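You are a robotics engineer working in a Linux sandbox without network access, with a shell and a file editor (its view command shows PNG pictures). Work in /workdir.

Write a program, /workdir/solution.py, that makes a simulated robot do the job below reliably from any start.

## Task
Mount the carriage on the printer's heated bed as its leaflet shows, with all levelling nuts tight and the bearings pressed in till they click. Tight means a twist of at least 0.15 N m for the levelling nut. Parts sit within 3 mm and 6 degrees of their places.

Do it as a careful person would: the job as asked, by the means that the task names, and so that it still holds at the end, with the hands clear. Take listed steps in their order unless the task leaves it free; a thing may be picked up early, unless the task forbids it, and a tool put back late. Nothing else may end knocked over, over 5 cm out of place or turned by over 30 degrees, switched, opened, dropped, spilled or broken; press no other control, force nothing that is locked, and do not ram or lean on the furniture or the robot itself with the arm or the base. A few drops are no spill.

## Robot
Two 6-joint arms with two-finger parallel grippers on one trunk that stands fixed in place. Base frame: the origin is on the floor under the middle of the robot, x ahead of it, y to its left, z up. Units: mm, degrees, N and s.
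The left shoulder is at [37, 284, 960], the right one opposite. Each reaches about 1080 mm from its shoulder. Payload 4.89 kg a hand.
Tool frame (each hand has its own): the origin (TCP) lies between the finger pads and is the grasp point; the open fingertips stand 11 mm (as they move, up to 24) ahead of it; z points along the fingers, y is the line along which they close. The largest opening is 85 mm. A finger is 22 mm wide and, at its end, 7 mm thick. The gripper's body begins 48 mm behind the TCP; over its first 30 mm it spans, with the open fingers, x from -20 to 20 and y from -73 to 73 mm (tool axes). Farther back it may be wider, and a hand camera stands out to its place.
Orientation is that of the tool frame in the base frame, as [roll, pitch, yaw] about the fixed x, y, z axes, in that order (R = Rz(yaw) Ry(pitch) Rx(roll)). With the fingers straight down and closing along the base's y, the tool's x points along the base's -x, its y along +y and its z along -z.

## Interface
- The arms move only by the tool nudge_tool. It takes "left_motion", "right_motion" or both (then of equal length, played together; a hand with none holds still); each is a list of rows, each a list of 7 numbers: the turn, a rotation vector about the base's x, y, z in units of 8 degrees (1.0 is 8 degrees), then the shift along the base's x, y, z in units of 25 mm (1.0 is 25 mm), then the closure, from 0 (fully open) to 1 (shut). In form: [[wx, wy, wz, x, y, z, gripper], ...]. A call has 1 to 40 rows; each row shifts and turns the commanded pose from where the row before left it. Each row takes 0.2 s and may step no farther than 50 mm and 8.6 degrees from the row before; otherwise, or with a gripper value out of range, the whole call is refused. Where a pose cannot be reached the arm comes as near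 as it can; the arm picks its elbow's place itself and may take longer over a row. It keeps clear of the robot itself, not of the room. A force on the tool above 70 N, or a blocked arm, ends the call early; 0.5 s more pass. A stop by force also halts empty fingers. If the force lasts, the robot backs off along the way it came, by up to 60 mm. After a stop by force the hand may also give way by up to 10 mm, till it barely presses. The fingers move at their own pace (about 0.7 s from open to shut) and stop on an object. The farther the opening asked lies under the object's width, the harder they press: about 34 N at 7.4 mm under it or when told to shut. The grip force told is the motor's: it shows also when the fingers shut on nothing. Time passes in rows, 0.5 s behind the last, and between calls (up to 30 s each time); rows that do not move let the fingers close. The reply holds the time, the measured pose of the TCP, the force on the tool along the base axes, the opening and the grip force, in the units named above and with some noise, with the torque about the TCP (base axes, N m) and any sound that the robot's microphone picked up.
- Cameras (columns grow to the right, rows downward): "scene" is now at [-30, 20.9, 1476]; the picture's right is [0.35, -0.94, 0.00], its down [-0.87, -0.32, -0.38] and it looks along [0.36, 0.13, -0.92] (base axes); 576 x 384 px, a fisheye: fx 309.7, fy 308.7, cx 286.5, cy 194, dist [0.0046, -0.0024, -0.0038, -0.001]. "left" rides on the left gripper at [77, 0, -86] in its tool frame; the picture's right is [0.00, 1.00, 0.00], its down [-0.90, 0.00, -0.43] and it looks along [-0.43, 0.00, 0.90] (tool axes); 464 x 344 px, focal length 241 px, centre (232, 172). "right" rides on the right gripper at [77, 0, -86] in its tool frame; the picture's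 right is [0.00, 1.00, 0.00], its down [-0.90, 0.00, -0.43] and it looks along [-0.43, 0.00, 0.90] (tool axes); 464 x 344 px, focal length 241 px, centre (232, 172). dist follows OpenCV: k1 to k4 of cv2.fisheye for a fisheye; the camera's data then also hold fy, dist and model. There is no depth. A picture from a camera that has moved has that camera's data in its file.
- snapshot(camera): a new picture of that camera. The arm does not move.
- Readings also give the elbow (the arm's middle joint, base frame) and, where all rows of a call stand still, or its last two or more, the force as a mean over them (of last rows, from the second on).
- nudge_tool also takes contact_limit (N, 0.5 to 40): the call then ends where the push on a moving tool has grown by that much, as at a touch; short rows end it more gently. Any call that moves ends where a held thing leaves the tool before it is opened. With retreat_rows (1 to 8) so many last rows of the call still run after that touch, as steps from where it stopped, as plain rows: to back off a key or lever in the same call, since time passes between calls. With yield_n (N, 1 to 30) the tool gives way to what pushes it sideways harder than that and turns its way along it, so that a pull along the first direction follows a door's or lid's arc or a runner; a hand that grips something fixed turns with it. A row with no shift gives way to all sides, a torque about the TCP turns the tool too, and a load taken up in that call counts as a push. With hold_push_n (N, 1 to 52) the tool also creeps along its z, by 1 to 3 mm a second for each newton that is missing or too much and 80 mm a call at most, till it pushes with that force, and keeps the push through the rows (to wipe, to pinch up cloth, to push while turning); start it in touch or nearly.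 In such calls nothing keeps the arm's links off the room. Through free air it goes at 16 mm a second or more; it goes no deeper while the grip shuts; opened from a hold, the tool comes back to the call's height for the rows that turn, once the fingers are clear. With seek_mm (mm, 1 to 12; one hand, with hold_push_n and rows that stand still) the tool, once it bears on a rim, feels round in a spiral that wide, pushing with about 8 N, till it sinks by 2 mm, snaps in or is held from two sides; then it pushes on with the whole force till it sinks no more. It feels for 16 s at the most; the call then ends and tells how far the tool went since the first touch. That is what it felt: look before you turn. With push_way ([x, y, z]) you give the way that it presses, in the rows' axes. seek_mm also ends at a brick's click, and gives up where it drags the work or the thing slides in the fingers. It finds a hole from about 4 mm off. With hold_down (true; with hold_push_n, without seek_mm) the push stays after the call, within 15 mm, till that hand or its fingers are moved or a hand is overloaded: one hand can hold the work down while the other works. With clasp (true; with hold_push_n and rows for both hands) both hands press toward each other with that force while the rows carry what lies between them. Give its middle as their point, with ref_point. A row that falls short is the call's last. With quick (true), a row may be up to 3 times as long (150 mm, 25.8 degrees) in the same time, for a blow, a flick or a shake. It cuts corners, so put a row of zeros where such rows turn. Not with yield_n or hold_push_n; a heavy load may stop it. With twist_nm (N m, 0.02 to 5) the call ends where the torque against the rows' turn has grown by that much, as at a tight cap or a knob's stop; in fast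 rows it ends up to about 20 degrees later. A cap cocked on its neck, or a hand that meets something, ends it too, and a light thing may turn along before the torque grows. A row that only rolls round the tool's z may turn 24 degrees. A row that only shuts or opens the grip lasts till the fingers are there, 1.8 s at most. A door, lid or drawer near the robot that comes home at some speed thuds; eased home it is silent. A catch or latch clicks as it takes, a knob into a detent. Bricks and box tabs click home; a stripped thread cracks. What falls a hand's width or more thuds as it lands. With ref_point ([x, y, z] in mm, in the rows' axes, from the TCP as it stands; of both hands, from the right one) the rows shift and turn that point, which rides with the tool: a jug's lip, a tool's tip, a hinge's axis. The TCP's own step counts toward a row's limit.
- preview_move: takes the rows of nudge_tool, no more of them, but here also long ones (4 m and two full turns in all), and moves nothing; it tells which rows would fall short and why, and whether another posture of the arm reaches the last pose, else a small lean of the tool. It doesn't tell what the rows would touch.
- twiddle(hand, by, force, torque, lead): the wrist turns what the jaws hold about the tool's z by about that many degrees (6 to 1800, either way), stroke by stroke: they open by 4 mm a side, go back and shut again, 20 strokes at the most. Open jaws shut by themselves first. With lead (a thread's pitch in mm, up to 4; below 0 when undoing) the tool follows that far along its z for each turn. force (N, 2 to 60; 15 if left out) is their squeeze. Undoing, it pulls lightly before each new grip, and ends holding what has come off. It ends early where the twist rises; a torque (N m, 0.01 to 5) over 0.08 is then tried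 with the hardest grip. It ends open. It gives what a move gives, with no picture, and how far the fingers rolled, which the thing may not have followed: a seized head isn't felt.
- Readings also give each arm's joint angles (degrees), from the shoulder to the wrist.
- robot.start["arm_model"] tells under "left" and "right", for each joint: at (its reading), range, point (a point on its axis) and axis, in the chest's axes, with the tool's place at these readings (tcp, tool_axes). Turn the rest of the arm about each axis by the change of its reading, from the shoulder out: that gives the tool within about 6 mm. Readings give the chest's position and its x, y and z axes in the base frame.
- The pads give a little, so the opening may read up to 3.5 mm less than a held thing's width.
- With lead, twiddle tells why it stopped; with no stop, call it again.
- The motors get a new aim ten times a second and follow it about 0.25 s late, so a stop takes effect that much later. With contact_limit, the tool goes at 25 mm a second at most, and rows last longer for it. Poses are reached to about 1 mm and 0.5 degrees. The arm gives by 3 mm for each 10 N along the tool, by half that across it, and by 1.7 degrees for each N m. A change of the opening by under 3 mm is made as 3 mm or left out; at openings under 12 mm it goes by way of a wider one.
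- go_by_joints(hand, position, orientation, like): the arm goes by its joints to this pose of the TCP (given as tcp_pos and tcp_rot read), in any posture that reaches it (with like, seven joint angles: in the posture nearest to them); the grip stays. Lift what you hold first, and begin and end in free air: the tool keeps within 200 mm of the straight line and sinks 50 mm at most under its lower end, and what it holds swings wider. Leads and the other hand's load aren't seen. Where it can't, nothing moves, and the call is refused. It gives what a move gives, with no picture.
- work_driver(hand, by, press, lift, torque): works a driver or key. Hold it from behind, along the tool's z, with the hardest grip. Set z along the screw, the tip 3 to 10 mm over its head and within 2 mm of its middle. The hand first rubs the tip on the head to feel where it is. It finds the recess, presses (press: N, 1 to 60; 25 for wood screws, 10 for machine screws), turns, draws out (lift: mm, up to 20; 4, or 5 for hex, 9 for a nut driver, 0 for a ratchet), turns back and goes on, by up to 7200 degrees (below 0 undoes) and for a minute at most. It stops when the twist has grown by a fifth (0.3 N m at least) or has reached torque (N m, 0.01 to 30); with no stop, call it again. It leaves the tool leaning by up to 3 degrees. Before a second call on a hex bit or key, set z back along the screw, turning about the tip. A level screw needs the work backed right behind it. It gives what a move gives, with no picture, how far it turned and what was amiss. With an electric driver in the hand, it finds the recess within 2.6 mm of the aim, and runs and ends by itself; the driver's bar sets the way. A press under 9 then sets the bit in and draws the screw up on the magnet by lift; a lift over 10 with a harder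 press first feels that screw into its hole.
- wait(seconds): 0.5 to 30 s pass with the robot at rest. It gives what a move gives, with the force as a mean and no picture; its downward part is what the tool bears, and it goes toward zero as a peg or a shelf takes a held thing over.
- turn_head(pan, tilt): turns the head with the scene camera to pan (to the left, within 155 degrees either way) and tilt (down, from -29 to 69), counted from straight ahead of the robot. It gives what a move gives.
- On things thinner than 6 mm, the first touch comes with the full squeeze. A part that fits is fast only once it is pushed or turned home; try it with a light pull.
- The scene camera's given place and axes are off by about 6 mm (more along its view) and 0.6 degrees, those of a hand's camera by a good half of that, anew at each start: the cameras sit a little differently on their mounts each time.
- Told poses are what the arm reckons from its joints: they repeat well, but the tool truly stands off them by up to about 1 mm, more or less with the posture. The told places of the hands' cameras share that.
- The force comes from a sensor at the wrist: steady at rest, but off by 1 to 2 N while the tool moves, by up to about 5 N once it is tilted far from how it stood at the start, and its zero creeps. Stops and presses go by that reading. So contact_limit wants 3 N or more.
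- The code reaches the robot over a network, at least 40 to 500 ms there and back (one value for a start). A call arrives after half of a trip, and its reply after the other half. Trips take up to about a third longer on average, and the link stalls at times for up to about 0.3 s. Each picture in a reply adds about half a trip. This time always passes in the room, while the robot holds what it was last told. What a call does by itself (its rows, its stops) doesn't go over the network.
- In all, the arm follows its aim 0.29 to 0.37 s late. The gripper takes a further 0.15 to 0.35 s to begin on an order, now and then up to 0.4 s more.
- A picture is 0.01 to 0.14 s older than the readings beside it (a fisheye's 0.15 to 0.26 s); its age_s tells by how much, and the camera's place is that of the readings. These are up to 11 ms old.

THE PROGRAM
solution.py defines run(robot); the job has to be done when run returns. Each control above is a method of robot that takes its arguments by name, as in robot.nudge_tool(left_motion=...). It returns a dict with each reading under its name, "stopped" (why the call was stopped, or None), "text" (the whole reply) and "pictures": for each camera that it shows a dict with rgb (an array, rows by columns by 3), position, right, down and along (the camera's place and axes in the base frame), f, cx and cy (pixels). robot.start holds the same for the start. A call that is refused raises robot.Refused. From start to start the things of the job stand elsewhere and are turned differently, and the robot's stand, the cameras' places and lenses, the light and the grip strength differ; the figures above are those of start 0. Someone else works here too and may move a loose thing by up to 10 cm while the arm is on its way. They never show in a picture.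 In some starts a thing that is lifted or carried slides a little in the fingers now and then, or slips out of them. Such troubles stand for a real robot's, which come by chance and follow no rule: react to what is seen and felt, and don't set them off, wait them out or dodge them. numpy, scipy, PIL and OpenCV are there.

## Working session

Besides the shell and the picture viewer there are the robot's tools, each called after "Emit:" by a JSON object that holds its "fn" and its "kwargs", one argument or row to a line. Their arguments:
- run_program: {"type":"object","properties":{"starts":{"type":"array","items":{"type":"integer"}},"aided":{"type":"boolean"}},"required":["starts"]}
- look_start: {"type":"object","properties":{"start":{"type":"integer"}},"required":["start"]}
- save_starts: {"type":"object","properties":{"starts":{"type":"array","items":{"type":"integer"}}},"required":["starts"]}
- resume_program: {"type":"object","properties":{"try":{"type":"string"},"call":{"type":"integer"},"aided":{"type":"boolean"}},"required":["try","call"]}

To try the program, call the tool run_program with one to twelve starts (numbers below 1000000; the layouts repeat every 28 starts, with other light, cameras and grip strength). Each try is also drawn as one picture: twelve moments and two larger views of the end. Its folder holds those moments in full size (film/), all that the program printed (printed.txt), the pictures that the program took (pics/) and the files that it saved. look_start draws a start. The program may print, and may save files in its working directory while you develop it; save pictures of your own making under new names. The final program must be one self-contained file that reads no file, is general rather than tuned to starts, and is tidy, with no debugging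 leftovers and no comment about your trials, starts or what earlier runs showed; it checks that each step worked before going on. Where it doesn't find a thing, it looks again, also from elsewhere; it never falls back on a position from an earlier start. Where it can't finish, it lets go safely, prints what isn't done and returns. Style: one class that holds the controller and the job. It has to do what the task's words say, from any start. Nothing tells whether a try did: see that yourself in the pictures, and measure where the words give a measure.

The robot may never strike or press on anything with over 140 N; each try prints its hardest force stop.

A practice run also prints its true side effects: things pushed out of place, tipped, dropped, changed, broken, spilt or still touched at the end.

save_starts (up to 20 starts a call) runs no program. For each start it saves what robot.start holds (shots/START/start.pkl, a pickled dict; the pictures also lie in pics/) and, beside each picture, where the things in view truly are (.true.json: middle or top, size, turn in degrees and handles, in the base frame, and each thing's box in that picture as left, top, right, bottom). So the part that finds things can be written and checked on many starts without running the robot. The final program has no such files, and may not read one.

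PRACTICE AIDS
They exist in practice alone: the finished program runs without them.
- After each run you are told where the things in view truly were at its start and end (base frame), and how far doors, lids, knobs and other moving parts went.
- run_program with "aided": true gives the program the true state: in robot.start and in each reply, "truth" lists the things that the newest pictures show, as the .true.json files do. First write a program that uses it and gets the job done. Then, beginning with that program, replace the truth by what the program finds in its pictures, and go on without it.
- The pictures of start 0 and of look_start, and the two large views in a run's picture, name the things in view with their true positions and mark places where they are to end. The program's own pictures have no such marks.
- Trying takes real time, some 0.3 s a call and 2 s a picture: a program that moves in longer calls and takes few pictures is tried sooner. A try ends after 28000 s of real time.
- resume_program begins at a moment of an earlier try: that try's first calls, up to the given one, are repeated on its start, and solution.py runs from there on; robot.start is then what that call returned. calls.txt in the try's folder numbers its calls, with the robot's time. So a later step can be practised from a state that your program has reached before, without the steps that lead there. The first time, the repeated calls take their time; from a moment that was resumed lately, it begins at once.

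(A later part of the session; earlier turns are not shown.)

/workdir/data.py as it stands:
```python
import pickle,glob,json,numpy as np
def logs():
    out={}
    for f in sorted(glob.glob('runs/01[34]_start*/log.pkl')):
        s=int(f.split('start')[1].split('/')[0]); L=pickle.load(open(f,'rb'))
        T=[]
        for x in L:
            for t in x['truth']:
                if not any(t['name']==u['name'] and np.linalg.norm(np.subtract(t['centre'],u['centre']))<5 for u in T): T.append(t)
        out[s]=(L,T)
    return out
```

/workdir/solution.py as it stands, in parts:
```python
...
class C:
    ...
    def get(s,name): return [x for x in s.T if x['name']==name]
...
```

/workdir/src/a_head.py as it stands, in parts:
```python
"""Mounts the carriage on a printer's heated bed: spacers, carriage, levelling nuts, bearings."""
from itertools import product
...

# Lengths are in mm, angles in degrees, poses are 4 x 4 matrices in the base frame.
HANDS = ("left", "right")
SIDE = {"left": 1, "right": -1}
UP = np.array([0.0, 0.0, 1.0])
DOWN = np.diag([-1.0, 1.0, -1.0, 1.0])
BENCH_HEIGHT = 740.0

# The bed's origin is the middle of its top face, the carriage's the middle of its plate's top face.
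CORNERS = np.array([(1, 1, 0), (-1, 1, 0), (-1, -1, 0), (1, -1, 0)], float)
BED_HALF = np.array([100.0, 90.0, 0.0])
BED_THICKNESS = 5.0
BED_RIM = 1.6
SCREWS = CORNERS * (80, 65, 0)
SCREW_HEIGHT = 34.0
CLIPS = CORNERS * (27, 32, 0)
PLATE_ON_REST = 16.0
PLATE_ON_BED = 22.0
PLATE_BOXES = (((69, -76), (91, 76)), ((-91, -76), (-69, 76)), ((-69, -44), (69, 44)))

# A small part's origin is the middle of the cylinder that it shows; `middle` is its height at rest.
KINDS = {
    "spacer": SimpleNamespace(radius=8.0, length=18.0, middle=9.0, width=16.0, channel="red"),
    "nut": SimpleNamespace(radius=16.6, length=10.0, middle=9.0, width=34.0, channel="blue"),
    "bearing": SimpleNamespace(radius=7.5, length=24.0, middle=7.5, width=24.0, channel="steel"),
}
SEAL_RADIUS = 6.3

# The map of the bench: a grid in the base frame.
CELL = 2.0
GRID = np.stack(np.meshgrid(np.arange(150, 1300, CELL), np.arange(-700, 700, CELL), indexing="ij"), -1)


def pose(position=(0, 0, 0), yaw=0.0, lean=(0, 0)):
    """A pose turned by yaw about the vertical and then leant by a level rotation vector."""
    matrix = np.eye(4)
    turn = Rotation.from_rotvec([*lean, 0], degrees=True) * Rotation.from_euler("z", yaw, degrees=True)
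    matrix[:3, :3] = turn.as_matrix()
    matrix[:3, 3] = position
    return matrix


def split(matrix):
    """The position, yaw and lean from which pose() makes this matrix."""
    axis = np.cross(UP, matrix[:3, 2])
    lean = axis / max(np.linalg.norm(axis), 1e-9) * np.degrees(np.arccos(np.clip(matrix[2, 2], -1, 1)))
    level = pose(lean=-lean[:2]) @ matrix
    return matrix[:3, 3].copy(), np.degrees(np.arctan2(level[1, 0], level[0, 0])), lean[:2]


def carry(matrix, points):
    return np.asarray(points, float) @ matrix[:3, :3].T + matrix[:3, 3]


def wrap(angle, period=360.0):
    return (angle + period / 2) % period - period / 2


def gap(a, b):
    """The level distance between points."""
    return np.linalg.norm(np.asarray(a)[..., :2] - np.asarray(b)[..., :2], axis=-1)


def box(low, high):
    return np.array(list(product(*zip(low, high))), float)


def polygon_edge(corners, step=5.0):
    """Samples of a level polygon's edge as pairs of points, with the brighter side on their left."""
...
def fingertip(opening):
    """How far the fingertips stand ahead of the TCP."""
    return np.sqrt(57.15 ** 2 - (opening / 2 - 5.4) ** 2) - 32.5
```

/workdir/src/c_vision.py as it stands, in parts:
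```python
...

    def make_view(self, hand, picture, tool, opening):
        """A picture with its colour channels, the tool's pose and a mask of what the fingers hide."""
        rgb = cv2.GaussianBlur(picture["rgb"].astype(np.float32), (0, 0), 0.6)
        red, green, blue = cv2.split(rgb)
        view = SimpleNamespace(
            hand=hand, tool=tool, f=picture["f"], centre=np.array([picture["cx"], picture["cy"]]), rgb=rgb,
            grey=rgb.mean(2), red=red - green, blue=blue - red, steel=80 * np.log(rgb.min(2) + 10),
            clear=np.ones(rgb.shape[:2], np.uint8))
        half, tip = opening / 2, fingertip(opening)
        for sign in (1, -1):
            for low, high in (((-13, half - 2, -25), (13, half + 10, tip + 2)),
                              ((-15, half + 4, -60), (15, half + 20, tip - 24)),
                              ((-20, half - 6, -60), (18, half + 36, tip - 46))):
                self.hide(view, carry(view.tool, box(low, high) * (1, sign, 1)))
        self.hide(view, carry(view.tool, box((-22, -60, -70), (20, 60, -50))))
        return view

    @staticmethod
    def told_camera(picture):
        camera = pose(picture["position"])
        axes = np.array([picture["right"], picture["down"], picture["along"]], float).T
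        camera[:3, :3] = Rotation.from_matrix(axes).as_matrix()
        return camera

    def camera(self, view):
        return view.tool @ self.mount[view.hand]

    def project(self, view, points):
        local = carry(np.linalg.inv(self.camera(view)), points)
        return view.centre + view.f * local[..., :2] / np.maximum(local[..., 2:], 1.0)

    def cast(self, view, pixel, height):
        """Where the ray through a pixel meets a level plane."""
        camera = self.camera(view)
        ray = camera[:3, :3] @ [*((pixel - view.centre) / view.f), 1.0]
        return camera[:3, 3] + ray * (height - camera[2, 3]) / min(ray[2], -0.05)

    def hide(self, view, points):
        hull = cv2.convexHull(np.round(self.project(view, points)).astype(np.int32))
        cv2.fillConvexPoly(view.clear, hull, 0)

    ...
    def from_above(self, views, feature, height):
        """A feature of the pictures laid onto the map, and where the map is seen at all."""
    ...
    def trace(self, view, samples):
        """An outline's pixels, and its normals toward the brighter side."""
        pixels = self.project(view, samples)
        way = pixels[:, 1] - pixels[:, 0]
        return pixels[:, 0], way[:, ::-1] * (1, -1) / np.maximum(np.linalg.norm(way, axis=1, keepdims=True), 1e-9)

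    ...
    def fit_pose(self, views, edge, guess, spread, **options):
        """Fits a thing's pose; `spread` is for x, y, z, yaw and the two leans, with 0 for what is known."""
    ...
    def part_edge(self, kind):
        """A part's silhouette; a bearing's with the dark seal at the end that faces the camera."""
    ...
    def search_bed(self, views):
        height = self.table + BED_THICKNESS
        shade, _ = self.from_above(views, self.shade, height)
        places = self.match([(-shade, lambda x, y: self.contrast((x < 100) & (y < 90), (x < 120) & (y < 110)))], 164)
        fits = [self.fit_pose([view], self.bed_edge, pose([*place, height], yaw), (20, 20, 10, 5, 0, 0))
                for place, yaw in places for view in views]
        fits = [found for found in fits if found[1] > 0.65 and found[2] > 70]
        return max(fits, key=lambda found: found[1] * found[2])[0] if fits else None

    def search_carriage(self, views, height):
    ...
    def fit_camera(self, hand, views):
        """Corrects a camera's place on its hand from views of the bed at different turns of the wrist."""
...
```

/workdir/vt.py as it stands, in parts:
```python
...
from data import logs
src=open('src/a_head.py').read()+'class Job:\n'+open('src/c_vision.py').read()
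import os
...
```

View /workdir/v.png

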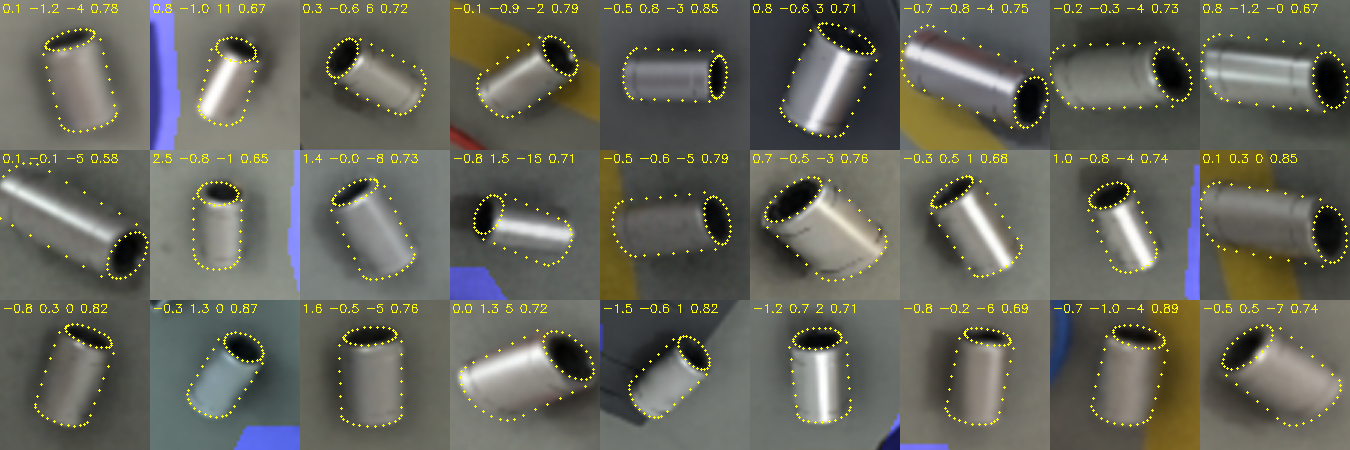

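```bash
cd /workdir && python3 - <<'E'
s=open('src/a_head.py').read()
a=s.index("# Lengths are in mm"); b=s.index("def pose(")
s=s[:a]+'''# Lengths are in mm, angles in degrees, poses are 4 x 4 matrices in the base frame.
HANDS = ("left", "right")
SIDE = {"left": 1, "right": -1}
UP = np.array([0.0, 0.0, 1.0])
DOWN = np.diag([-1.0, 1.0, -1.0, 1.0])
FULL_OPENING = 85.0
STRETCH = 808.0
SPIN = 166.0
BENCH_HEIGHT = 740.0
TRAVEL_HEIGHT = 100.0
TOO_COSTLY = 1000.0

# The bed's origin is the middle of its top face, the carriage's the middle of its plate's top face.
CORNERS = np.array([(1, 1, 0), (-1, 1, 0), (-1, -1, 0), (1, -1, 0)], float)
BED_HALF = np.array([100.0, 90.0, 0.0])
BED_THICKNESS = 5.0
BED_RIM = 1.6
SCREWS = CORNERS * (80, 65, 0)
CLIPS = CORNERS * (27, 32, 0)
PLATE_HALF = np.array([91.0, 76.0, 0.0])
PLATE_ON_BED = 22.0
SEAL_RADIUS = 5.8
TIGHT = 0.18
TIGHT_AIM = 0.23

# The parts in the leaflet's order. A small part's origin is the middle of the cylinder that it shows.
#   lying: the origin's height at rest; places: where it belongs on the bed; width: what the fingers hold;
#   tips: the fingertips' height from the origin; entry: how far above its place it may first meet something;
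#   slack: how far above its place it may stop when it goes on rightly; boxes: what it hides in a picture.
KINDS = {
    "spacer": SimpleNamespace(
        radius=8.0, length=18.0, channel="red", lying=9.0, places=SCREWS + 9 * UP, width=16.0, tips=-5.0,
        entry=34.0, slack=2.0, boxes=[((-9, -9, -9), (9, 9, 10))]),
    "carriage": SimpleNamespace(
        lying=16.0, places=[PLATE_ON_BED * UP], width=14.0, tips=3.0, entry=17.0, slack=2.5,
        boxes=[((67, -78, -5), (93, 78, 1)), ((-93, -78, -5), (-67, 78, 1)), ((-69, -46, -5), (69, 46, 1)),
               ((-44, -44, 0), (44, 44, 18))]),
    "nut": SimpleNamespace(
        radius=16.6, length=10.0, channel="blue", lying=9.0, places=SCREWS + (PLATE_ON_BED + 9) * UP, width=34.0,
        tips=-4.5, entry=12.0, slack=7.5, boxes=[((-18, -18, -9), (18, 18, 10))]),
    "bearing": SimpleNamespace(
        radius=7.5, length=24.0, channel="steel", lying=7.5, places=CLIPS + (PLATE_ON_BED + 7.2) * UP, width=24.0,
        tips=-2.5, entry=12.0, slack=1.8, boxes=[((-8, -13, -8), (8, 13, 8))]),
}

# The map of the bench: a grid in the base frame.
CELL = 2.0
GRID = np.stack(np.meshgrid(np.arange(150, 1300, CELL), np.arange(-700, 700, CELL), indexing="ij"), -1)


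'''+s[b:]
s=s.replace('''def wrap(angle''','''def shifted(matrix, shift):
    """A copy of a pose, moved along the base's axes."""
    matrix = matrix.copy()
    matrix[..., :3, 3] += shift
    return matrix


def wrap(angle''')
s=s.rstrip('\n')+'''


def hand_outline(opening):
    """Points on the outside of the fingers, the gripper and its camera, in the tool frame."""
    half, tip = opening / 2, fingertip(opening)
    quarter = [(11, half, tip), (11, half + 7, tip), (0, half + 3, tip), (12, half + 16, tip - 25),
               (15, half + 32, -32), (20, 70, -65), (45, 45, -120), (55, 55, -240)]
    return np.concatenate([(np.array(quarter)[:, None] * (CORNERS + UP)).reshape(-1, 3),
                           box((57, -20, -110), (97, 20, -70))])


def grips(kind):
    """The ways to hold a thing: the tool's pose in its frame, the width held, a cost, and if it can be fitted so."""
    shape = KINDS[kind]
    yaws = {"carriage": (0, 180), "bearing": (0, 180, 75, 90, 105, 255, 270, 285)}.get(kind, range(0, 360, 15))
    found = []
    for yaw, lean in product(yaws, range(-35, 36, 5)):
        across = kind == "bearing" and yaw % 180 > 0
        width = 2 * shape.radius if across else shape.width
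        final = kind == "carriage" or not (lean or across)
        tips = shape.tips if final else -5.0
        # A leaning hand takes the thing near the lower corner of its pads.
        aside = 11 * lean / 50
        slope = np.radians(abs(lean))
        depth = fingertip(width) + (tips + (11 - abs(aside)) * np.sin(slope)) / np.cos(slope)
        tool = pose(yaw=yaw) @ pose(lean=(0, lean)) @ DOWN @ pose((aside, 0, -depth))
        found.append((tool, width, abs(lean) / 2 + across * (4 + abs(wrap(yaw, 90)) / 2), final))
    return SimpleNamespace(**dict(zip(("tool", "width", "cost", "final"), map(np.array, zip(*found)))))


GRIPS = {kind: grips(kind) for kind in KINDS}


'''
open('src/a_head.py','w').write(s)
E
cat > src/b_motion.py <<'E'
    """Drives the two arms, finds the things with the hand cameras and follows the leaflet."""

    def __init__(self, robot):
        self.robot = robot
        self.reading = robot.start
        self.opening = {hand: FULL_OPENING for hand in HANDS}
        self.told_mount = {hand: np.linalg.inv(self.tool(hand)) @ self.told_camera(robot.start["pictures"][hand])
                           for hand in HANDS}
        self.mount = dict(self.told_mount)
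        self.calibrated = False
        self.table = BENCH_HEIGHT
        self.bed = self.bench = self.clutter = self.bench_colour = self.held = None
        self.parts = []
        self.misses = []
        self.empty = {kind: list(range(len(shape.places))) for kind, shape in KINDS.items()}
        self.unchecked_nuts = []

    # ------------------------------------------------------------------ the arms' readings and reach

    def tool(self, hand):
        matrix = pose(self.reading[f"{hand}_tcp_pos"])
        matrix[:3, :3] = Rotation.from_euler("xyz", self.reading[f"{hand}_tcp_rot"], degrees=True).as_matrix()
        return matrix

    def height(self, hand):
        return self.reading[f"{hand}_tcp_pos"][2]

    def width(self, hand):
        return self.reading[f"{hand}_grip_width"]

    def twist(self, hand):
        return self.reading[f"{hand}_wrist_torque"][2]

    @staticmethod
    def posture(hand, tools):
        """How far the arm stretches for these poses, and how far its last joint is spun from the middle."""
        x, y, z, position = np.moveaxis(tools[..., :3, :], -1, 0)
        wrist = position - 242 * z - (60, 420 * SIDE[hand], 960)
        radius = np.maximum(np.linalg.norm(wrist[..., :2], axis=-1), 135)
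        heading = np.arctan2(wrist[..., 1], wrist[..., 0]) + SIDE[hand] * np.arcsin(134 / radius)
        across = np.stack([-np.sin(heading), np.cos(heading), 0 * heading], -1)
        link = np.cross(z, across)
        link /= np.linalg.norm(link, axis=-1, keepdims=True)
        stretch = np.linalg.norm(np.cross(wrist - 100 * link, across), axis=-1)
        return stretch, np.degrees(np.arctan2(-(y * link).sum(-1), -(x * link).sum(-1)))

    def strain(self, hand, tools):
        """What these poses cost the arm."""
        stretch, spin = self.posture(hand, tools)
        beyond = (stretch > STRETCH) | (abs(spin) > SPIN)
        return TOO_COSTLY * beyond + np.maximum(stretch - STRETCH + 12, 0) / 3 + abs(spin) / 40

    def within_reach(self, hand, tool):
        """The pose, drawn toward the arm's foot as far as need be."""
        inward = np.array([60, 420 * SIDE[hand], tool[2, 3]]) - tool[:3, 3]
        while self.posture(hand, tool)[0] > STRETCH:
            tool = shifted(tool, inward / 400)
        return tool

    def upright(self, hand, position, spin=0.0):
        """A pose with the fingers straight down, at or near the position."""
        tool = self.within_reach(hand, pose(position) @ DOWN)
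        return pose(tool[:3, 3], spin - self.posture(hand, tool)[1]) @ DOWN

    # ------------------------------------------------------------------ moving

    def row(self, hand, turn=(0, 0, 0), shift=(0, 0, 0)):
        numbers = [*np.divide(turn, 8), *np.divide(shift, 25), 1 - self.opening[hand] / FULL_OPENING]
        return np.round(numbers, 5).tolist()

    def play(self, rows, **options):
        """Plays the hands' rows; tells whether a touch or twist that the options ask for ended them."""
        for first in range(0, max(map(len, rows.values())), 40):
            motions = {f"{hand}_motion": motion[first:first + 40] for hand, motion in rows.items()}
            self.reading = self.robot.nudge_tool(**motions, **options)
            stopped = self.reading["stopped"]
            if stopped and (not options or "left the tool" in stopped):
                raise RuntimeError(stopped)
            if stopped:
                return True
        return False

    def leg(self, hand, start, goal, pace=42.0, least=1):
        """Rows from one pose to another, turning the way round that the wrist allows."""
        first, last = (np.hstack(split(tool @ DOWN)) for tool in (start, goal))
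        spin = self.posture(hand, goal)[1] - self.posture(hand, start)[1]
        last[3] = first[3] + spin + wrap(last[3] - first[3] - spin)
        change = last - first
        count = int(np.ceil(max(least, np.linalg.norm(change[:3]) / pace, np.linalg.norm(change[3:]) / 8)))
        poses = [pose(step[:3], step[3], step[4:]) for step in np.linspace(first, last, count + 1)]
        return [self.row(hand, Rotation.from_matrix(b[:3, :3] @ a[:3, :3].T).as_rotvec(degrees=True), change[:3] / count)
                for a, b in zip(poses, poses[1:])]

    def move(self, hand, *goals, **options):
        starts = (self.tool(hand), *goals)
        self.play({hand: [row for a, b in zip(starts, goals) for row in self.leg(hand, a, b, **options)]})

    def move_together(self, goals, pace=42.0):
        count = max(len(self.leg(hand, self.tool(hand), goal, pace)) for hand, goal in goals.items())
        self.play({hand: self.leg(hand, self.tool(hand), goal, np.inf, count) for hand, goal in goals.items()})

    def raised(self, hand, tool):
        return self.within_reach(hand, shifted(tool, UP * max(self.table + TRAVEL_HEIGHT - tool[2, 3], 0)))

    def rise(self, hand):
        if self.height(hand) < self.table + TRAVEL_HEIGHT - 10:
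            self.move(hand, self.raised(hand, self.tool(hand)), pace=20)

    def park(self, hand):
        home = pose((380, 400 * SIDE[hand], self.table + 280)) @ DOWN
        if gap(self.tool(hand)[:3, 3], home[:3, 3]) > 20:
            self.rise(hand)
            self.move(hand, home)

    def travel(self, hand, goal):
        """Goes above everything on the bench to over the goal, with the other hand out of the way."""
        self.park(HANDS[hand == "left"])
        self.rise(hand)
        goal = self.raised(hand, goal)
        self.move(hand, goal)
        if np.linalg.norm(self.tool(hand)[:3, 3] - goal[:3, 3]) > 8:
            raise RuntimeError(f"the {hand} hand fell short of its goal")

    def settle(self, hand, goal, tolerance, arm=20.0):
        """Corrects the pose till points this far from the tool's axis are that near their level places."""
        points = CORNERS * arm / np.sqrt(2)
        for attempt in range(10):
            self.move(hand, shifted(goal, UP * 3 * (attempt % 2)), pace=20, least=2)
            if gap(carry(self.tool(hand), points), carry(goal, points)).max() < tolerance * (1 + attempt / 12):
                return

    def feel(self, hand, height, way=UP, pace=2.0, force=4.0):
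        """Comes down against `way` till a touch, to that height at the most; tells whether it touched."""
        shift = way * (height - self.height(hand)) / way[2]
        count = int(np.linalg.norm(shift) / pace) + 1
        return self.play({hand: [self.row(hand, shift=shift / count)] * count}, contact_limit=force)

    def set_fingers(self, opening, *hands):
        self.opening.update(dict.fromkeys(hands, opening))
        self.play({hand: [self.row(hand)] * 2 for hand in hands})

E
python3 - <<'E'
s=open('/workdir/src/c_vision.py').read()
s=s.replace('''    def make_view(self, hand''','''    def look(self, hand):
        self.reading = self.robot.wait(seconds=0.5)
        picture = self.robot.snapshot(camera=hand)["pictures"][hand]
        return self.make_view(hand, picture, self.tool(hand), self.width(hand))

    def make_view(self, hand''')
s=s.replace('''    @staticmethod
    def sample(''','''    def without(self, view, things):
        """A copy of a view with these things, pairs of a kind and a pose, masked."""
        view = SimpleNamespace(**{**vars(view), "clear": view.clear.copy()})
        for kind, thing in things:
            for low, high in KINDS[kind].boxes:
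                self.hide(view, carry(thing, box(low, high)))
        return view

    @staticmethod
    def sample(''')
s=s.replace('''        height = self.table + BED_THICKNESS
        shade, _''','''        height = self.table + BED_THICKNESS
        shade, _''')
open('/workdir/src/c_vision.py','w').write(s)
E
cat > src/d_parts.py <<'E'
    # ------------------------------------------------------------------ the map of the bench

    @staticmethod
    def disc(radius):
        size = 2 * int(round(radius / CELL)) + 1
        return cv2.getStructuringElement(cv2.MORPH_ELLIPSE, (size, size))

    @staticmethod
    def cell(points):
        index = np.round((np.asarray(points)[..., :2] - GRID[0, 0]) / CELL).astype(int)
        return tuple(np.moveaxis(np.clip(index, 0, np.array(GRID.shape[:2]) - 1), -1, 0))

    @staticmethod
    def footprint(thing, half, margin=0.0):
        return (abs((GRID - thing[:2, 3]) @ thing[:2, :2]) < np.add(half[:2], margin)).all(2)

    @staticmethod
    def depth_in(region):
        return cv2.distanceTransform(region.astype(np.uint8), cv2.DIST_L2, 5) * CELL

    def bench_colours(self, views):
        """Each camera's colour of the bench, taken from all round the bed."""
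        ring = carry(self.bed, polygon_edge(CORNERS * (BED_HALF + 22))[:, :1] - BED_THICKNESS * UP)
        colours = {hand: [] for hand in HANDS}
        for view in views:
            pixels = self.project(view, ring)
            colours[view.hand].append(self.sample(view.rgb, pixels)[self.sample(view.clear, pixels) > 0])
        return {hand: np.median(np.concatenate(seen), 0) for hand, seen in colours.items()}

    def bare(self, view):
        """The pixels that show bare bench: smooth, and of its colour."""
        ratio = np.log((cv2.GaussianBlur(view.rgb, (0, 0), 1.0) + 4) / (self.bench_colour[view.hand] + 4))
        light = ratio.mean(2)
        slope = np.hypot(*np.gradient(cv2.GaussianBlur(light, (0, 0), 1.0)))
        return (ratio.max(2) - ratio.min(2) < 0.14) & (light > -0.6) & (light < 0.45) & (slope < 0.035)

    def find_bench(self, bare):
        """The bare bench that is of one piece with the bed's place."""
        ground = (self.footprint(self.bed, BED_HALF, 14) | (bare > 0.6)).astype(np.uint8)
        _, labels = cv2.connectedComponents(cv2.erode(ground, self.disc(6)))
        return cv2.dilate((labels == labels[self.cell(self.bed[:3, 3])]).astype(np.uint8), self.disc(6)) > 0

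    def map_clutter(self, bare):
        """Maps how high the things may stand that are not the job's: the wider, the higher."""
        low = np.zeros_like(self.bench)
        for part in self.parts:
            if part.kind == "carriage":
                low |= self.footprint(part.pose, PLATE_HALF, 20) & ~self.bench
            elif not part.doubt:
                self.bench |= gap(GRID, part.pose[:3, 3]) < KINDS[part.kind].width / 2 + 12
        before_bench = ~np.maximum.accumulate(self.bench) & self.bench.any(0)
        clear = cv2.morphologyEx((bare > 0.6).astype(np.uint8), cv2.MORPH_OPEN, self.disc(14)) > 0
        unknown = ~(self.bench | before_bench | clear | low)
        self.clutter = np.minimum(6 + 2 * self.depth_in(unknown), 270) * unknown + 14 * low

    def obstacles(self, but=None):
        """The heights over the bench of all that stands on it."""
        things = self.footprint(self.bed, BED_HALF) * (BED_THICKNESS if self.empty["carriage"] else 42.0)
        discs = [(screw, 8, 40) for screw in carry(self.bed, SCREWS)]
        for part in self.parts:
            if part is not but and part.kind == "carriage":
                things = np.maximum(things, self.footprint(part.pose, PLATE_HALF) * 30)
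            elif part is not but:
                discs.append((part.pose[:3, 3], KINDS[part.kind].width / 2 + 1, 18))
        for middle, radius, height in discs:
            things = np.maximum(things, (gap(GRID, middle) < radius) * height)
        return np.maximum(things, self.clutter).astype(np.float32)

    def clash(self, tools, opening, heights):
        """What it costs that the hand comes near or into things at these poses."""
        points = hand_outline(opening) @ np.swapaxes(tools[..., :3, :3], -1, -2) + tools[..., None, :3, 3]
        cost = 0.0
        for margin, weight in ((2, 1.0), (8, 0.2), (16, 0.05)):
            tops = cv2.dilate(heights.astype(np.float32), self.disc(margin))[self.cell(points)] + self.table
            cost = cost + weight * np.clip(tops - points[..., 2], 0, 25).sum(-1)
        return cost

    # ------------------------------------------------------------------ finding the small parts

    def fit_part(self, views, kind, guess, rise=0.0, reaches=(3, 2, 1.5)):
        spread = (10, 10, rise, 20 * (kind == "bearing"), 0, 0)
        return self.fit_pose(views, self.part_edge(kind), guess, spread, channel=KINDS[kind].channel, reaches=reaches)

    def search_part(self, view, kind, guess, reach):
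        """Slides a part's outline over the picture by up to `reach` pixels; gives its best pose and score."""
        shifts = np.stack(np.mgrid[-reach:reach + 1, -reach:reach + 1], -1).reshape(-1, 1, 2)
        found = []
        for turn in range(-24, 25, 4) if kind == "bearing" else [0]:
            part = guess @ pose(yaw=turn)
            pixels, normal = self.trace(view, self.part_edge(kind)(part, view))
            inner, outer = (self.sample(getattr(view, KINDS[kind].channel), pixels + shifts + sign * normal)
                            for sign in (1, -1))
            score = np.tanh((inner - outer) / 15).mean(1)
            part[:3, 3] = self.cast(view, self.project(view, part[:3, 3]) + shifts[score.argmax(), 0], part[2, 3])
            found.append((part, score.max()))
        return max(found, key=lambda entry: entry[1])

    def coloured_parts(self, views, kind):
        """Patches of a part's colour, size and outline, as poses with doubts; the nearest sightings first."""
        found = []
        for view in views:
            red, green, blue = cv2.split(view.rgb)
            orange = (red > 1.55 * green + 5) & (red > 1.8 * blue)
            mask = orange if kind == "spacer" else (blue > 1.55 * red + 5) & (blue > 1.2 * green)
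            mask = cv2.morphologyEx((mask & (view.clear > 0)).astype(np.uint8), cv2.MORPH_CLOSE, np.ones((3, 3)))
            _, _, stats, centres = cv2.connectedComponentsWithStats(mask)
            for area, centre in zip(stats[1:, cv2.CC_STAT_AREA], centres[1:]):
                guess = pose(self.cast(view, centre, self.table + KINDS[kind].lying))
                outline = self.project(view, self.part_edge(kind)(guess, view)[:, 0]).astype(np.float32)
                distance = np.linalg.norm(guess[:3, 3] - self.camera(view)[:3, 3])
                if distance < 700 and 0.45 < area / max(cv2.contourArea(outline), 1.0) < 1.6:
                    part, _, hits = self.fit_part([view], kind, guess, reaches=(4, 3, 2))
                    if hits > 0.7 * len(outline):
                        found.append((distance, part))
        return [(part, 0.0) for _, part in sorted(found, key=lambda entry: entry[0])]

    def steel_parts(self, views, bare):
        """Bars that are brighter than their four sides and than all round them, as poses with doubts."""
        def shine(view):
            return np.clip(np.log((view.rgb + 4) / (self.bench_colour[view.hand] + 4)).min(2), -0.7, 0.5)

        def mean(image, stencil):
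            return cv2.filter2D(image, -1, stencil.astype(np.float32) / stencil.sum())

        height = self.table + KINDS["bearing"].lying
        light, seen = self.from_above(views, shine, height)
        local = np.stack(np.mgrid[-32:33:CELL, -32:33:CELL], -1)
        yaws = np.arange(0, 180, 12)
        bars = []
        for yaw in yaws:
            x, y = (local @ pose(yaw=yaw)[:2, :2]).transpose(2, 0, 1)
            sides = [(abs(x - 10.5 * sign) < 2.2) & (abs(y) < 10) for sign in (1, -1)]
            sides += [(abs(y - 15 * sign) < 2.2) & (abs(x) < 6) for sign in (1, -1)]
            bars.append(mean(light, (abs(x) < 6.2) & (abs(y) < 11.2)) - np.max([mean(light, side) for side in sides], 0))
        bar = np.max(bars, 0) * cv2.erode(seen.astype(np.uint8), self.disc(16))
        radius = np.linalg.norm(local, axis=2)
        around = cv2.dilate(mean(light, radius < 4), ((radius > 19) & (radius < 25)).astype(np.uint8))
        alone = mean(light, radius < 6) - around
        rank = np.minimum(bar, 0.25) + 2 * np.minimum(alone, 0.1) + 0.3 * mean(bare, (radius > 20) & (radius < 31))
        peaks = np.argwhere((bar > 0.05) & (bar == cv2.dilate(bar, self.disc(16))) & (alone > 0) & (rank > 0.35))
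        found = [(pose([*GRID[i, j], height], yaws[np.argmax([layer[i, j] for layer in bars])]),
                  max(0.0, 1000 * (0.54 - rank[i, j]))) for i, j in peaks]
        return sorted(found, key=lambda entry: entry[1])

    def find_things(self, views):
        """Lists the parts that are still to be fitted, and maps the bench."""
        self.parts = []
        if self.empty["carriage"]:
            carriage = self.search_carriage(views, self.table + KINDS["carriage"].lying)
            if carriage is not None:
                self.parts.append(SimpleNamespace(kind="carriage", pose=carriage, doubt=0.0))
        self.bench_colour = self.bench_colours(views)
        bare, _ = self.from_above(views, self.bare, self.table)
        self.bench = self.find_bench(bare)
        allowed = (self.depth_in(~self.bench) < 70) & ~self.footprint(self.bed, BED_HALF)
        for part in self.parts:
            allowed &= ~self.footprint(part.pose, PLATE_HALF)
        for kind in ("spacer", "nut", "bearing"):
            for place, doubt in self.steel_parts(views, bare) if kind == "bearing" else self.coloured_parts(views, kind):
                if allowed[self.cell(place[:3, 3])] and all(gap(place[:3, 3], p.pose[:3, 3]) > 15 for p in self.parts):
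                    self.parts.append(SimpleNamespace(kind=kind, pose=place, doubt=doubt))
        self.map_clutter(bare)

E
cat > src/e_job.py <<'E'
    # ------------------------------------------------------------------ looking round

    def survey(self):
        """Finds the bed and the parts from high up, and from closer by if some are missing."""
        views = []
        self.opening = {hand: FULL_OPENING for hand in HANDS}
        self.move_together({hand: self.within_reach(hand, shifted(self.tool(hand), UP * max(
            self.table + 300 - self.height(hand), 0))) for hand in HANDS})
        for x, y in ((820, 200), (620, 230), (400, 230)):
            self.move_together({hand: self.within_reach(hand, pose((x, y * SIDE[hand], self.table + 350)) @ DOWN)
                                for hand in HANDS})
            views += [self.look(hand) for hand in HANDS]
        self.find_bed(views)
        if not self.calibrated:
            self.touch_bed()
            views += self.calibrate("left") + self.calibrate("right")
            self.calibrated = True
        self.find_things(views)
        if any(sum(part.kind == kind and not part.doubt for part in self.parts) < len(places)
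               for kind, places in self.empty.items()):
            self.find_things(views + self.close_views())

    def close_views(self):
        """Views from low down, all over the bare bench."""
        views = []
        stations = GRID[20::80, 30::80][(self.depth_in(~self.bench) < 30)[20::80, 30::80]]
        for hand in HANDS:
            for station in stations[stations[:, 1] * SIDE[hand] > 0]:
                self.travel(hand, self.upright(hand, [*station, self.table + 190]))
                views.append(self.look(hand))
        return views

    def find_bed(self, views):
        if self.empty["carriage"]:
            found = self.search_bed(views)
        else:
            found = self.search_carriage(views, self.table + BED_THICKNESS + PLATE_ON_BED)
        if found is None:
            raise RuntimeError("the heated bed is not in sight")
        position, yaw, _ = split(found)
        if self.bed is not None:
            yaw += 180 * (abs(wrap(yaw - split(self.bed)[1])) > 90)
        self.bed = pose([*position[:2], self.table + BED_THICKNESS if self.calibrated else position[2]], yaw)

    def touch_bed(self):
        """Measures the bench's height by a touch on the bed."""
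        hand = min(HANDS, key=lambda hand: self.posture(hand, self.bed @ DOWN)[0])
        level = self.bed[2, 3] + fingertip(0)
        self.opening[hand] = 0.0
        self.travel(hand, self.upright(hand, self.bed[:3, 3] + UP * TRAVEL_HEIGHT))
        self.feel(hand, level + 15, pace=5)
        if not self.feel(hand, level - 15, pace=1.5):
            raise RuntimeError("the fingers did not meet the bed")
        self.bed[2, 3] = self.height(hand) - fingertip(0)
        self.table = self.bed[2, 3] - BED_THICKNESS
        self.rise(hand)

    def calibrate(self, hand):
        views = []
        self.opening[hand] = FULL_OPENING
        for spin in (-80, 0, 80):
            self.travel(hand, self.upright(hand, self.bed[:3, 3] + 155 * UP, spin))
            views.append(self.look(hand))
        if self.fit_camera(hand, views) < 0.65:
            self.mount[hand] = self.told_mount[hand]
            raise RuntimeError(f"the {hand} camera's views of the bed do not agree")
        return views

    def place(self, kind, index, bed=None):
        """The pose in which a part ends."""
        return (self.bed if bed is None else bed) @ pose(KINDS[kind].places[index], 90 * (kind == "bearing"))

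    def fitted(self, *kinds):
        return [(kind, self.place(kind, index)) for kind in kinds
                for index in range(len(KINDS[kind].places)) if index not in self.empty[kind]]

    def in_hand(self):
        return [(self.held.kind, self.tool(self.held.hand) @ self.held.grip)] if self.held else []

    def locate_bed(self, view):
        view = self.without(view, self.fitted(*KINDS) + self.in_hand())
        bed, share, hits = self.fit_pose([view], self.bed_edge, self.bed, (20, 20, 0, 5, 0, 0), reaches=(14, 8, 4, 2, 2))
        if share < 0.65 or hits < 25:
            raise RuntimeError("the bed is not where it was")
        self.bed = bed

    def locate_carriage(self, views, guess, spread):
        carriage, share, hits = self.fit_pose(views, self.plate_edge, guess, spread, reaches=(14, 8, 4, 2, 2))
        if share < 0.55 or hits < 40:
            raise RuntimeError("the carriage is not where it was")
        return carriage

    def inspect(self, hand, part, tool):
        """Measures a part's pose from both sides of the way to it."""
        views = []
        heights = self.obstacles()
        for side in (90, -90):
            stations = np.array([self.raised(hand, tool @ pose((0, side * share, -75))) for share in (1, 0.7, 0.4, 0)])
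            costs = self.clash(stations, self.opening[hand], heights) + (0, 3, 10, 20)
            self.travel(hand, stations[np.argmin(costs + TOO_COSTLY * (abs(self.posture(hand, stations)[1]) > SPIN + 3))])
            views.append(self.look(hand))
        if part.kind == "carriage":
            part.pose = self.locate_carriage(views, part.pose, (20, 20, 5, 5, 3, 3))
            return
        sightings = [(view, *self.search_part(view, part.kind, part.pose, 28)) for view in views]
        sightings = sorted((entry for entry in sightings if entry[2] > 0.55), key=lambda entry: -entry[2])
        if not sightings:
            raise RuntimeError(f"there is no {part.kind} where one was seen")
        guess = sightings[0][1].copy()
        weights, target = np.diag([0, 0, 0.01]), 0.01 * guess[2, 3] * UP
        for view, seen, _ in sightings:
            ray = seen[:3, 3] - self.camera(view)[:3, 3]
            square = np.eye(3) - np.outer(ray, ray) / (ray @ ray)
            weights, target = weights + square, target + square @ seen[:3, 3]
        guess[:3, 3] = np.linalg.solve(weights, target)
        views = [view for view, _, _ in sightings]
        part.pose = self.fit_part(views, part.kind, guess, rise=2.0)[0]
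        lying = self.table + KINDS[part.kind].lying
        if part.pose[2, 3] < lying + 2:
            part.pose = self.fit_part(views, part.kind, shifted(part.pose, UP * (lying - part.pose[2, 3])))[0]
        part.doubt = 0.0

    # ------------------------------------------------------------------ taking and setting down

    def best_grip(self, hand, part, final):
        """The cheapest way for a hand to take a part, for fitting it or only to move it: cost and number."""
        options = GRIPS[part.kind]
        tools = part.pose @ options.tool
        costs = options.cost + self.strain(hand, tools @ pose((0, 0, -20))) + TOO_COSTLY * (final & ~options.final)
        if costs.min() < TOO_COSTLY:
            heights = self.obstacles(but=part)
            for width in set(options.width):
                costs[options.width == width] += self.clash(tools[options.width == width], width + 14, heights)
        return costs.min(), costs.argmin()

    def take(self, hand, part, final):
        """Takes a part; tells whether it could still be taken that way after a close look."""
        options = GRIPS[part.kind]
        self.misses.append(part.pose[:3, 3])
        number = self.best_grip(hand, part, final)[1]
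        self.opening[hand] = options.width[number] + 14
        self.inspect(hand, part, part.pose @ options.tool[number])
        cost, number = self.best_grip(hand, part, final)
        if cost >= TOO_COSTLY:
            return False
        tool, width = part.pose @ options.tool[number], options.width[number]
        self.opening[hand] = width + 14
        self.travel(hand, tool @ pose((0, 0, -60)))
        self.settle(hand, self.within_reach(hand, tool @ pose((0, 0, -28))), 0.6)
        self.feel(hand, tool[2, 3], way=-tool[:3, 2], pace=3.5, force=5)
        if self.height(hand) > tool[2, 3] + 2.5:
            raise RuntimeError(f"the fingers met something beside the {part.kind}")
        self.set_fingers(width - 8, hand)
        if not width - 4 < self.width(hand) < width + 2:
            raise RuntimeError(f"the fingers did not close on the {part.kind}")
        # The pads bring the part to their middle and square it up.
        grip = np.linalg.inv(options.tool[number])
        grip[[0, 2], 3] = (np.linalg.inv(self.tool(hand)) @ part.pose)[[0, 2], 3]
        self.held = SimpleNamespace(hand=hand, kind=part.kind, grip=grip, width=width, taken=self.tool(hand))
        self.parts = [other for other in self.parts if other is not part]
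        self.misses.pop()
        return True

    def release(self, hand, room=14.0):
        """Opens the fingers a little and leaves what they held."""
        self.held = None
        self.set_fingers(min(max(self.width(hand) + room, self.opening[hand]), FULL_OPENING), hand)
        self.rise(hand)

    def set_down(self, tool):
        held = self.held
        self.travel(held.hand, tool)
        self.move(held.hand, self.within_reach(held.hand, shifted(tool, 35 * UP)), pace=20)
        self.feel(held.hand, tool[2, 3] + 8, pace=4)
        self.feel(held.hand, tool[2, 3] - 3, pace=1.2)
        self.parts.append(SimpleNamespace(kind=held.kind, pose=self.in_hand()[0][1], doubt=0.0))
        self.release(held.hand)

    def move_aside(self, hand, part, takers, keep_free=False):
        """Moves a part to a free place on the bench where one of the takers can take it from above."""
        room = self.depth_in(self.bench & (self.obstacles(but=part) == 0) & ~np.asarray(keep_free))[::3, ::3]
        spots = GRID[::3, ::3][room > 15]
        tools = shifted(np.tile(DOWN, (len(spots), 1, 1)), np.c_[spots, np.full(len(spots), self.table + 60)])
        stretch = np.maximum(self.posture(hand, tools)[0], np.min([self.posture(other, tools)[0] for other in takers], 0))
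        costs = gap(spots, part.pose[:3, 3]) / 40 - np.minimum(room[room > 15], 45) + 2 * np.maximum(stretch - STRETCH + 20, 0)
        if not len(spots) or stretch[costs.argmin()] > STRETCH - 5:
            raise RuntimeError(f"there is no room to set the {part.kind} down")
        spot = [*spots[costs.argmin()], self.table + KINDS[part.kind].lying]
        if self.take(hand, part, final=False):
            tools = np.array([pose(spot, yaw) for yaw in range(0, 360, 10)]) @ np.linalg.inv(self.held.grip)
            turn = abs(self.posture(hand, tools)[1] - self.posture(hand, self.tool(hand))[1])
            costs = self.strain(hand, tools) + self.clash(tools, self.held.width + 14, self.obstacles()) + turn / 20
            self.set_down(tools[costs.argmin()])

    # ------------------------------------------------------------------ bringing the bed within reach

    def stretches(self, kind, index, hands, shifts=np.zeros(3)):
        """How far these hands must stretch to work at a part's place, with the bed shifted so."""
        above = self.place(kind, index)[:3, 3] * (1, 1, 0) + (self.table + TRAVEL_HEIGHT) * UP + shifts
        tools = shifted(np.tile(DOWN, above.shape[:-1] + (1, 1)), above)
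        return np.array([self.posture(hand, tools)[0] for hand in hands])

    def hardest_stretch(self, shifts=np.zeros(3)):
        """The greatest stretch that the rest of the job takes."""
        hands = dict.fromkeys(KINDS, HANDS)
        for part in self.parts:
            if part.kind == "carriage":
                hands["carriage"] = [min(HANDS, key=lambda hand: self.best_grip(hand, part, True)[0])]
        places = [(kind, index) for kind in KINDS for index in self.empty[kind]]
        places += [("nut", index) for index in self.unchecked_nuts]
        return np.max([self.stretches(kind, index, hands[kind], shifts).min(0) for kind, index in places], 0)

    def bring_bed_near(self):
        """Clears the way for the bed, or if it is clear, draws the bed nearer by its two near screws."""
        shifts = np.array([(x, y, 0) for x in range(-160, 1, 4) for y in range(-100, 101, 4)], float)
        shifts = shifts[self.hardest_stretch(shifts) < STRETCH - 12]
        if not len(shifts):
            raise RuntimeError("the bed is out of reach")
        rim = carry(self.bed, polygon_edge(CORNERS * (BED_HALF + 8))[:, 0]) + shifts[:, None]
        costs = np.linalg.norm(shifts, axis=1) + 4 * (~self.bench[self.cell(rim)]).sum(1)
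        small = [part for part in self.parts if part.kind != "carriage" and not part.doubt]
        in_way = []
        for part in small:
            local = (part.pose[:3, 3] - self.bed[:3, 3] - np.linspace(shifts / 4, shifts, 4)) @ self.bed[:3, :3]
            in_way.append((abs(local) < BED_HALF + KINDS[part.kind].width / 2 + 10)[..., :2].all(2).any(0))
        best = np.argmin(costs + 12 * np.sum(in_way, 0))
        blocking = [part for part, hit in zip(small, in_way) if hit[best]]
        if blocking:
            part = blocking[0]
            hand = min(HANDS, key=lambda hand: self.best_grip(hand, part, False)[0])
            self.move_aside(hand, part, [hand], self.footprint(shifted(self.bed, shifts[best]), BED_HALF, 5))
        else:
            self.pull_bed(shifts[best])

    def pull_bed(self, shift):
        near = np.argsort(carry(self.bed, SCREWS)[:, 0])[:2]
        near = near[np.argsort(-carry(self.bed, SCREWS)[near, 1])]

        def pinches():
            screws = carry(self.bed, SCREWS[near]) + UP * (25 + fingertip(4))
            x, y, _ = screws[1] - screws[0]
            return {hand: pose(screw, np.degrees(np.arctan2(y, x)) + 180 * (hand == "right")) @ DOWN
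                    for hand, screw in zip(HANDS, screws)}

        self.opening = {hand: 48.0 for hand in HANDS}
        self.travel("left", pinches()["left"])
        self.locate_bed(self.look("left"))
        self.move_together({hand: self.raised(hand, tool) for hand, tool in pinches().items()})
        for hand, tool in pinches().items():
            if self.feel(hand, tool[2, 3], pace=5, force=6):
                raise RuntimeError("the fingers met something beside the bed's screw")
        self.set_fingers(0.0, *HANDS)
        if min(map(self.width, HANDS)) < 1.5:
            raise RuntimeError("the fingers did not close on the bed's screws")
        self.move_together({hand: shifted(self.tool(hand), shift) for hand in HANDS}, pace=5)
        self.bed = shifted(self.bed, shift)
        self.set_fingers(48.0, *HANDS)
        self.move_together({hand: self.raised(hand, self.tool(hand)) for hand in HANDS}, pace=20)
        self.locate_bed(self.look("left"))

    # ------------------------------------------------------------------ fitting the parts

    def best_turn(self, hand, kind, index, grip):
        """The turn of a part at its place that suits the arm, with the camera outside the bed's corner."""
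        turns = np.arange(0, 360, 180 if kind in ("carriage", "bearing") else 10)
        tools = self.place(kind, index) @ np.array([pose(yaw=turn) for turn in turns]) @ np.linalg.inv(grip)
        outward = tools[:, :3, 0] @ self.bed[:3, :3] @ KINDS[kind].places[index] / 100
        spin = self.posture(hand, tools)[1]
        costs = (TOO_COSTLY * (abs(spin) > SPIN - 6) + abs(spin - self.posture(hand, self.tool(hand))[1]) / 60
                 + self.clash(tools, 48, self.clutter) - 12 * outward)
        return pose(yaw=turns[costs.argmin()])

    def check_hold(self, view):
        """Measures anew how the part sits in the fingers."""
        held = self.held
        expected = view.tool @ held.grip
        if abs(self.width(held.hand) - held.width + 1) > 3:
            raise RuntimeError(f"the {held.kind} no longer sits rightly in the fingers")
        if held.kind == "carriage":
            held.grip = np.linalg.inv(view.tool) @ self.locate_carriage([view], expected, (5, 1, 3, 1, 1, 4))
        elif held.kind != "bearing":
            seen, share, _ = self.fit_part([view], held.kind, expected, reaches=(6, 3, 2))
            if share < 0.6 or gap(seen[:3, 3], expected[:3, 3]) > 1.5:
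                raise RuntimeError(f"the {held.kind} slid in the fingers")

    def put_on(self, hand, kind, index):
        """Lowers the held part onto its place; where it stops short, it is lifted and aimed a little aside."""
        shape = KINDS[kind]
        turn = self.best_turn(hand, kind, index, self.held.grip)
        if kind == "carriage":
            self.travel(hand, shifted(self.tool(hand), (self.bed[:3, 3] - self.tool(hand)[:3, 3]) * (1, 1, 0)))
        for offset in ((0, 0), (0, 0.8), (0, -0.8), (1.2, 0), (-1.2, 0)):
            goal = self.place(kind, index) @ turn @ np.linalg.inv(self.held.grip)
            self.travel(hand, goal @ pose((35 * (kind == "carriage"), 0, 0)))
            view = self.look(hand)
            self.check_hold(view)
            if kind == "bearing":
                view = self.without(view, self.fitted("nut", "bearing") + self.in_hand())
                base = shifted(self.locate_carriage([view], self.place("carriage", 0), (20, 20, 0, 5, 0, 0)),
                               -PLATE_ON_BED * UP)
            else:
                self.locate_bed(view)
                base = self.bed
            goal = self.place(kind, index, base) @ turn @ np.linalg.inv(self.held.grip) @ pose((*offset, 0))
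            if kind == "carriage":
                self.settle(hand, shifted(goal, UP * (shape.entry + 6)), 0.5, arm=100)
            else:
                self.settle(hand, shifted(goal, UP * (shape.entry + 4)), 0.38)
            self.feel(hand, goal[2, 3] - 2)
            if goal[2, 3] + shape.slack < self.height(hand) < goal[2, 3] + shape.entry - 4 and kind != "bearing":
                self.feel(hand, goal[2, 3] - 2, force=8)
            if self.height(hand) < goal[2, 3] + shape.slack and (kind != "bearing" or self.press_in(hand)):
                return
        raise RuntimeError(f"the {kind} does not go onto its place")

    def press_in(self, hand):
        """Presses the held bearing into its clip; tells whether it clicked."""
        heard = self.reading["text"]
        for force in (28, 38):
            if "snap" not in heard and "click" not in heard:
                self.play({hand: [self.row(hand)] * 6}, hold_push_n=force)
                heard = self.reading["text"]
        return "snap" in heard or "click" in heard

    def confirm(self, hand, kind, index):
        """Looks whether a part that the fingers have left sits at its place."""
        view = self.look(hand)
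        self.locate_bed(view)
        place = self.place(kind, index)
        if kind == "carriage":
            error = np.linalg.inv(place) @ self.locate_carriage([view], place, (20, 20, 3, 5, 2, 2))
            good = np.linalg.norm(error[:3, 3]) < 3 and abs(split(error)[1]) < 3 and np.linalg.norm(split(error)[2]) < 3
        else:
            seen, score = self.search_part(view, kind, place, 8)
            good = score > 0.5 and gap(seen[:3, 3], place[:3, 3]) < 3
        if not good:
            self.empty[kind].append(index)
            raise RuntimeError(f"the {kind} does not sit at its place")

    def regrip_nut(self, hand, height, spin):
        """Lets go of the nut, rolls back to that spin and grips it again; gives the twist of the free hand."""
        self.opening[hand] = KINDS["nut"].width + 10
        roll = spin - self.posture(hand, self.tool(hand))[1]
        count = int(abs(roll) / 24) + 1
        self.play({hand: [self.row(hand)] + [self.row(hand, turn=UP * roll / count)] * count})
        zero = self.twist(hand)
        rows = [self.row(hand, shift=UP * (height - self.height(hand)))]
        self.opening[hand] = KINDS["nut"].width - 8
        self.play({hand: rows + [self.row(hand)] * 2})
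        if abs(self.width(hand) - KINDS["nut"].width + 1) > 3:
            raise RuntimeError("the fingers lost the nut")
        return zero

    def nip_up(self, hand, zero):
        """Turns the nut in small steps while bearing down on it; gives the greatest twist that it took."""
        self.play({hand: [self.row(hand, shift=-1.5 * UP)] * 2})
        twists = []
        while max(twists, default=0) < TIGHT_AIM and sum(twist > 0.12 for twist in twists) < 7 and len(twists) < 18:
            self.play({hand: [self.row(hand, turn=-3 * UP)]})
            twists.append(self.twist(hand) - zero)
            if len(twists) > 4 and max(twists[-2:]) < 0.06:
                break
        return max(twists)

    def tighten(self, hand, index, run_down):
        """Runs the gripped nut down its screw stroke by stroke, if it isn't down yet, and tightens it."""
        height = self.place("nut", index)[2, 3] + KINDS["nut"].tips + fingertip(KINDS["nut"].width) + 0.5
        turned = 0.0 if run_down else 1800.0
        while turned < 4500:
            if run_down:
                spin = self.posture(hand, self.tool(hand))[1]
                count = int((spin + SPIN) / (24 if turned < 1600 else 12)) + 1
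                rows = [self.row(hand, shift=-1.2 * UP)] + [self.row(hand, turn=-UP * (spin + SPIN) / count)] * count
                run_down = not self.play({hand: rows}, twist_nm=0.08)
                turned += spin - self.posture(hand, self.tool(hand))[1]
            spin = SPIN if run_down else max(self.posture(hand, self.tool(hand))[1], 70 - SPIN)
            zero = self.regrip_nut(hand, height, spin)
            if not run_down:
                if self.nip_up(hand, zero) >= TIGHT:
                    self.release(hand, 10)
                    return
                run_down = True
                turned += 100
        raise RuntimeError("the nut does not come tight")

    def check_nut(self, index):
        """Goes back to a nut that is on its screw and makes sure that it is tight."""
        hand = HANDS[self.stretches("nut", index, HANDS).argmin()]
        grip = np.linalg.inv(GRIPS["nut"].tool[GRIPS["nut"].final][0])
        turn = self.best_turn(hand, "nut", index, grip) @ np.linalg.inv(grip)
        self.opening[hand] = KINDS["nut"].width + 14
        self.travel(hand, self.place("nut", index) @ turn)
        self.locate_bed(self.look(hand))
        tool = self.place("nut", index) @ turn
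        self.settle(hand, shifted(tool, 20 * UP), 0.7)
        if self.feel(hand, tool[2, 3] + 0.5, pace=4, force=6):
            raise RuntimeError("the fingers met something beside the nut")
        self.tighten(hand, index, run_down=False)
        self.unchecked_nuts.remove(index)

    def fit_next(self, kind):
        """Fits one part of this kind, or brings one to where a hand that reaches its place can take it."""
        takers = {index: [hand for hand, stretch in zip(HANDS, self.stretches(kind, index, HANDS)) if stretch < STRETCH]
                  for index in self.empty[kind]}
        index = min(takers, key=lambda index: len(takers[index]))
        choices = []
        for part, hand in product([part for part in self.parts if part.kind == kind], HANDS):
            doubt = part.doubt + 80 * sum(gap(part.pose[:3, 3], miss) < 15 for miss in self.misses)
            if hand in takers[index]:
                choices.append((self.best_grip(hand, part, True)[0], doubt, hand, part, True))
            if kind != "carriage":
                choices.append((self.best_grip(hand, part, False)[0] + 25, doubt, hand, part, False))
        choices = [choice for choice in choices if choice[0] < TOO_COSTLY]
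        if not choices:
            raise RuntimeError(f"no {kind} is in sight and within reach")
        _, _, hand, part, final = min(choices, key=lambda choice: choice[0] + choice[1])
        if not final:
            self.move_aside(hand, part, takers[index])
        elif self.take(hand, part, final=True):
            self.put_on(hand, kind, index)
            self.empty[kind].remove(index)
            if kind == "nut":
                self.held = None
                self.unchecked_nuts.append(index)
                self.tighten(hand, index, run_down=True)
            else:
                self.release(hand, 8 if kind == "bearing" else 14)
            if kind in ("spacer", "carriage"):
                self.confirm(hand, kind, index)

    # ------------------------------------------------------------------ the job

    def undone(self):
        words = [f"{len(places)} x {kind} not fitted" for kind, places in self.empty.items() if places]
        return words + [f"{len(self.unchecked_nuts)} x nut not known to be tight"] * bool(self.unchecked_nuts)

    def step(self):
        """Does the next thing that the leaflet asks for."""
        if self.hardest_stretch() >= STRETCH - 3:
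            self.bring_bed_near()
        elif self.unchecked_nuts and not self.empty["nut"]:
            self.check_nut(self.unchecked_nuts[0])
        else:
            self.fit_next(next(kind for kind in KINDS if self.empty[kind]))

    def let_go(self):
        """Puts back what is held, frees the fingers and lifts both hands."""
        if self.held and self.width(self.held.hand) > self.opening[self.held.hand] + 2:
            try:
                self.set_down(self.held.taken)
            except RuntimeError as trouble:
                print(f"While setting the part down: {trouble}")
        for hand in HANDS:
            if self.height(hand) < self.table + TRAVEL_HEIGHT - 10:
                self.release(hand, 8)
        self.held = None

    def work(self):
        troubles, sure = 0, False
        for _ in range(80):
            if not self.undone() or troubles > 12:
                break
            try:
                if not sure:
                    self.let_go()
                    self.survey()
                    sure = True
                self.step()
            except (RuntimeError, self.robot.Refused) as trouble:
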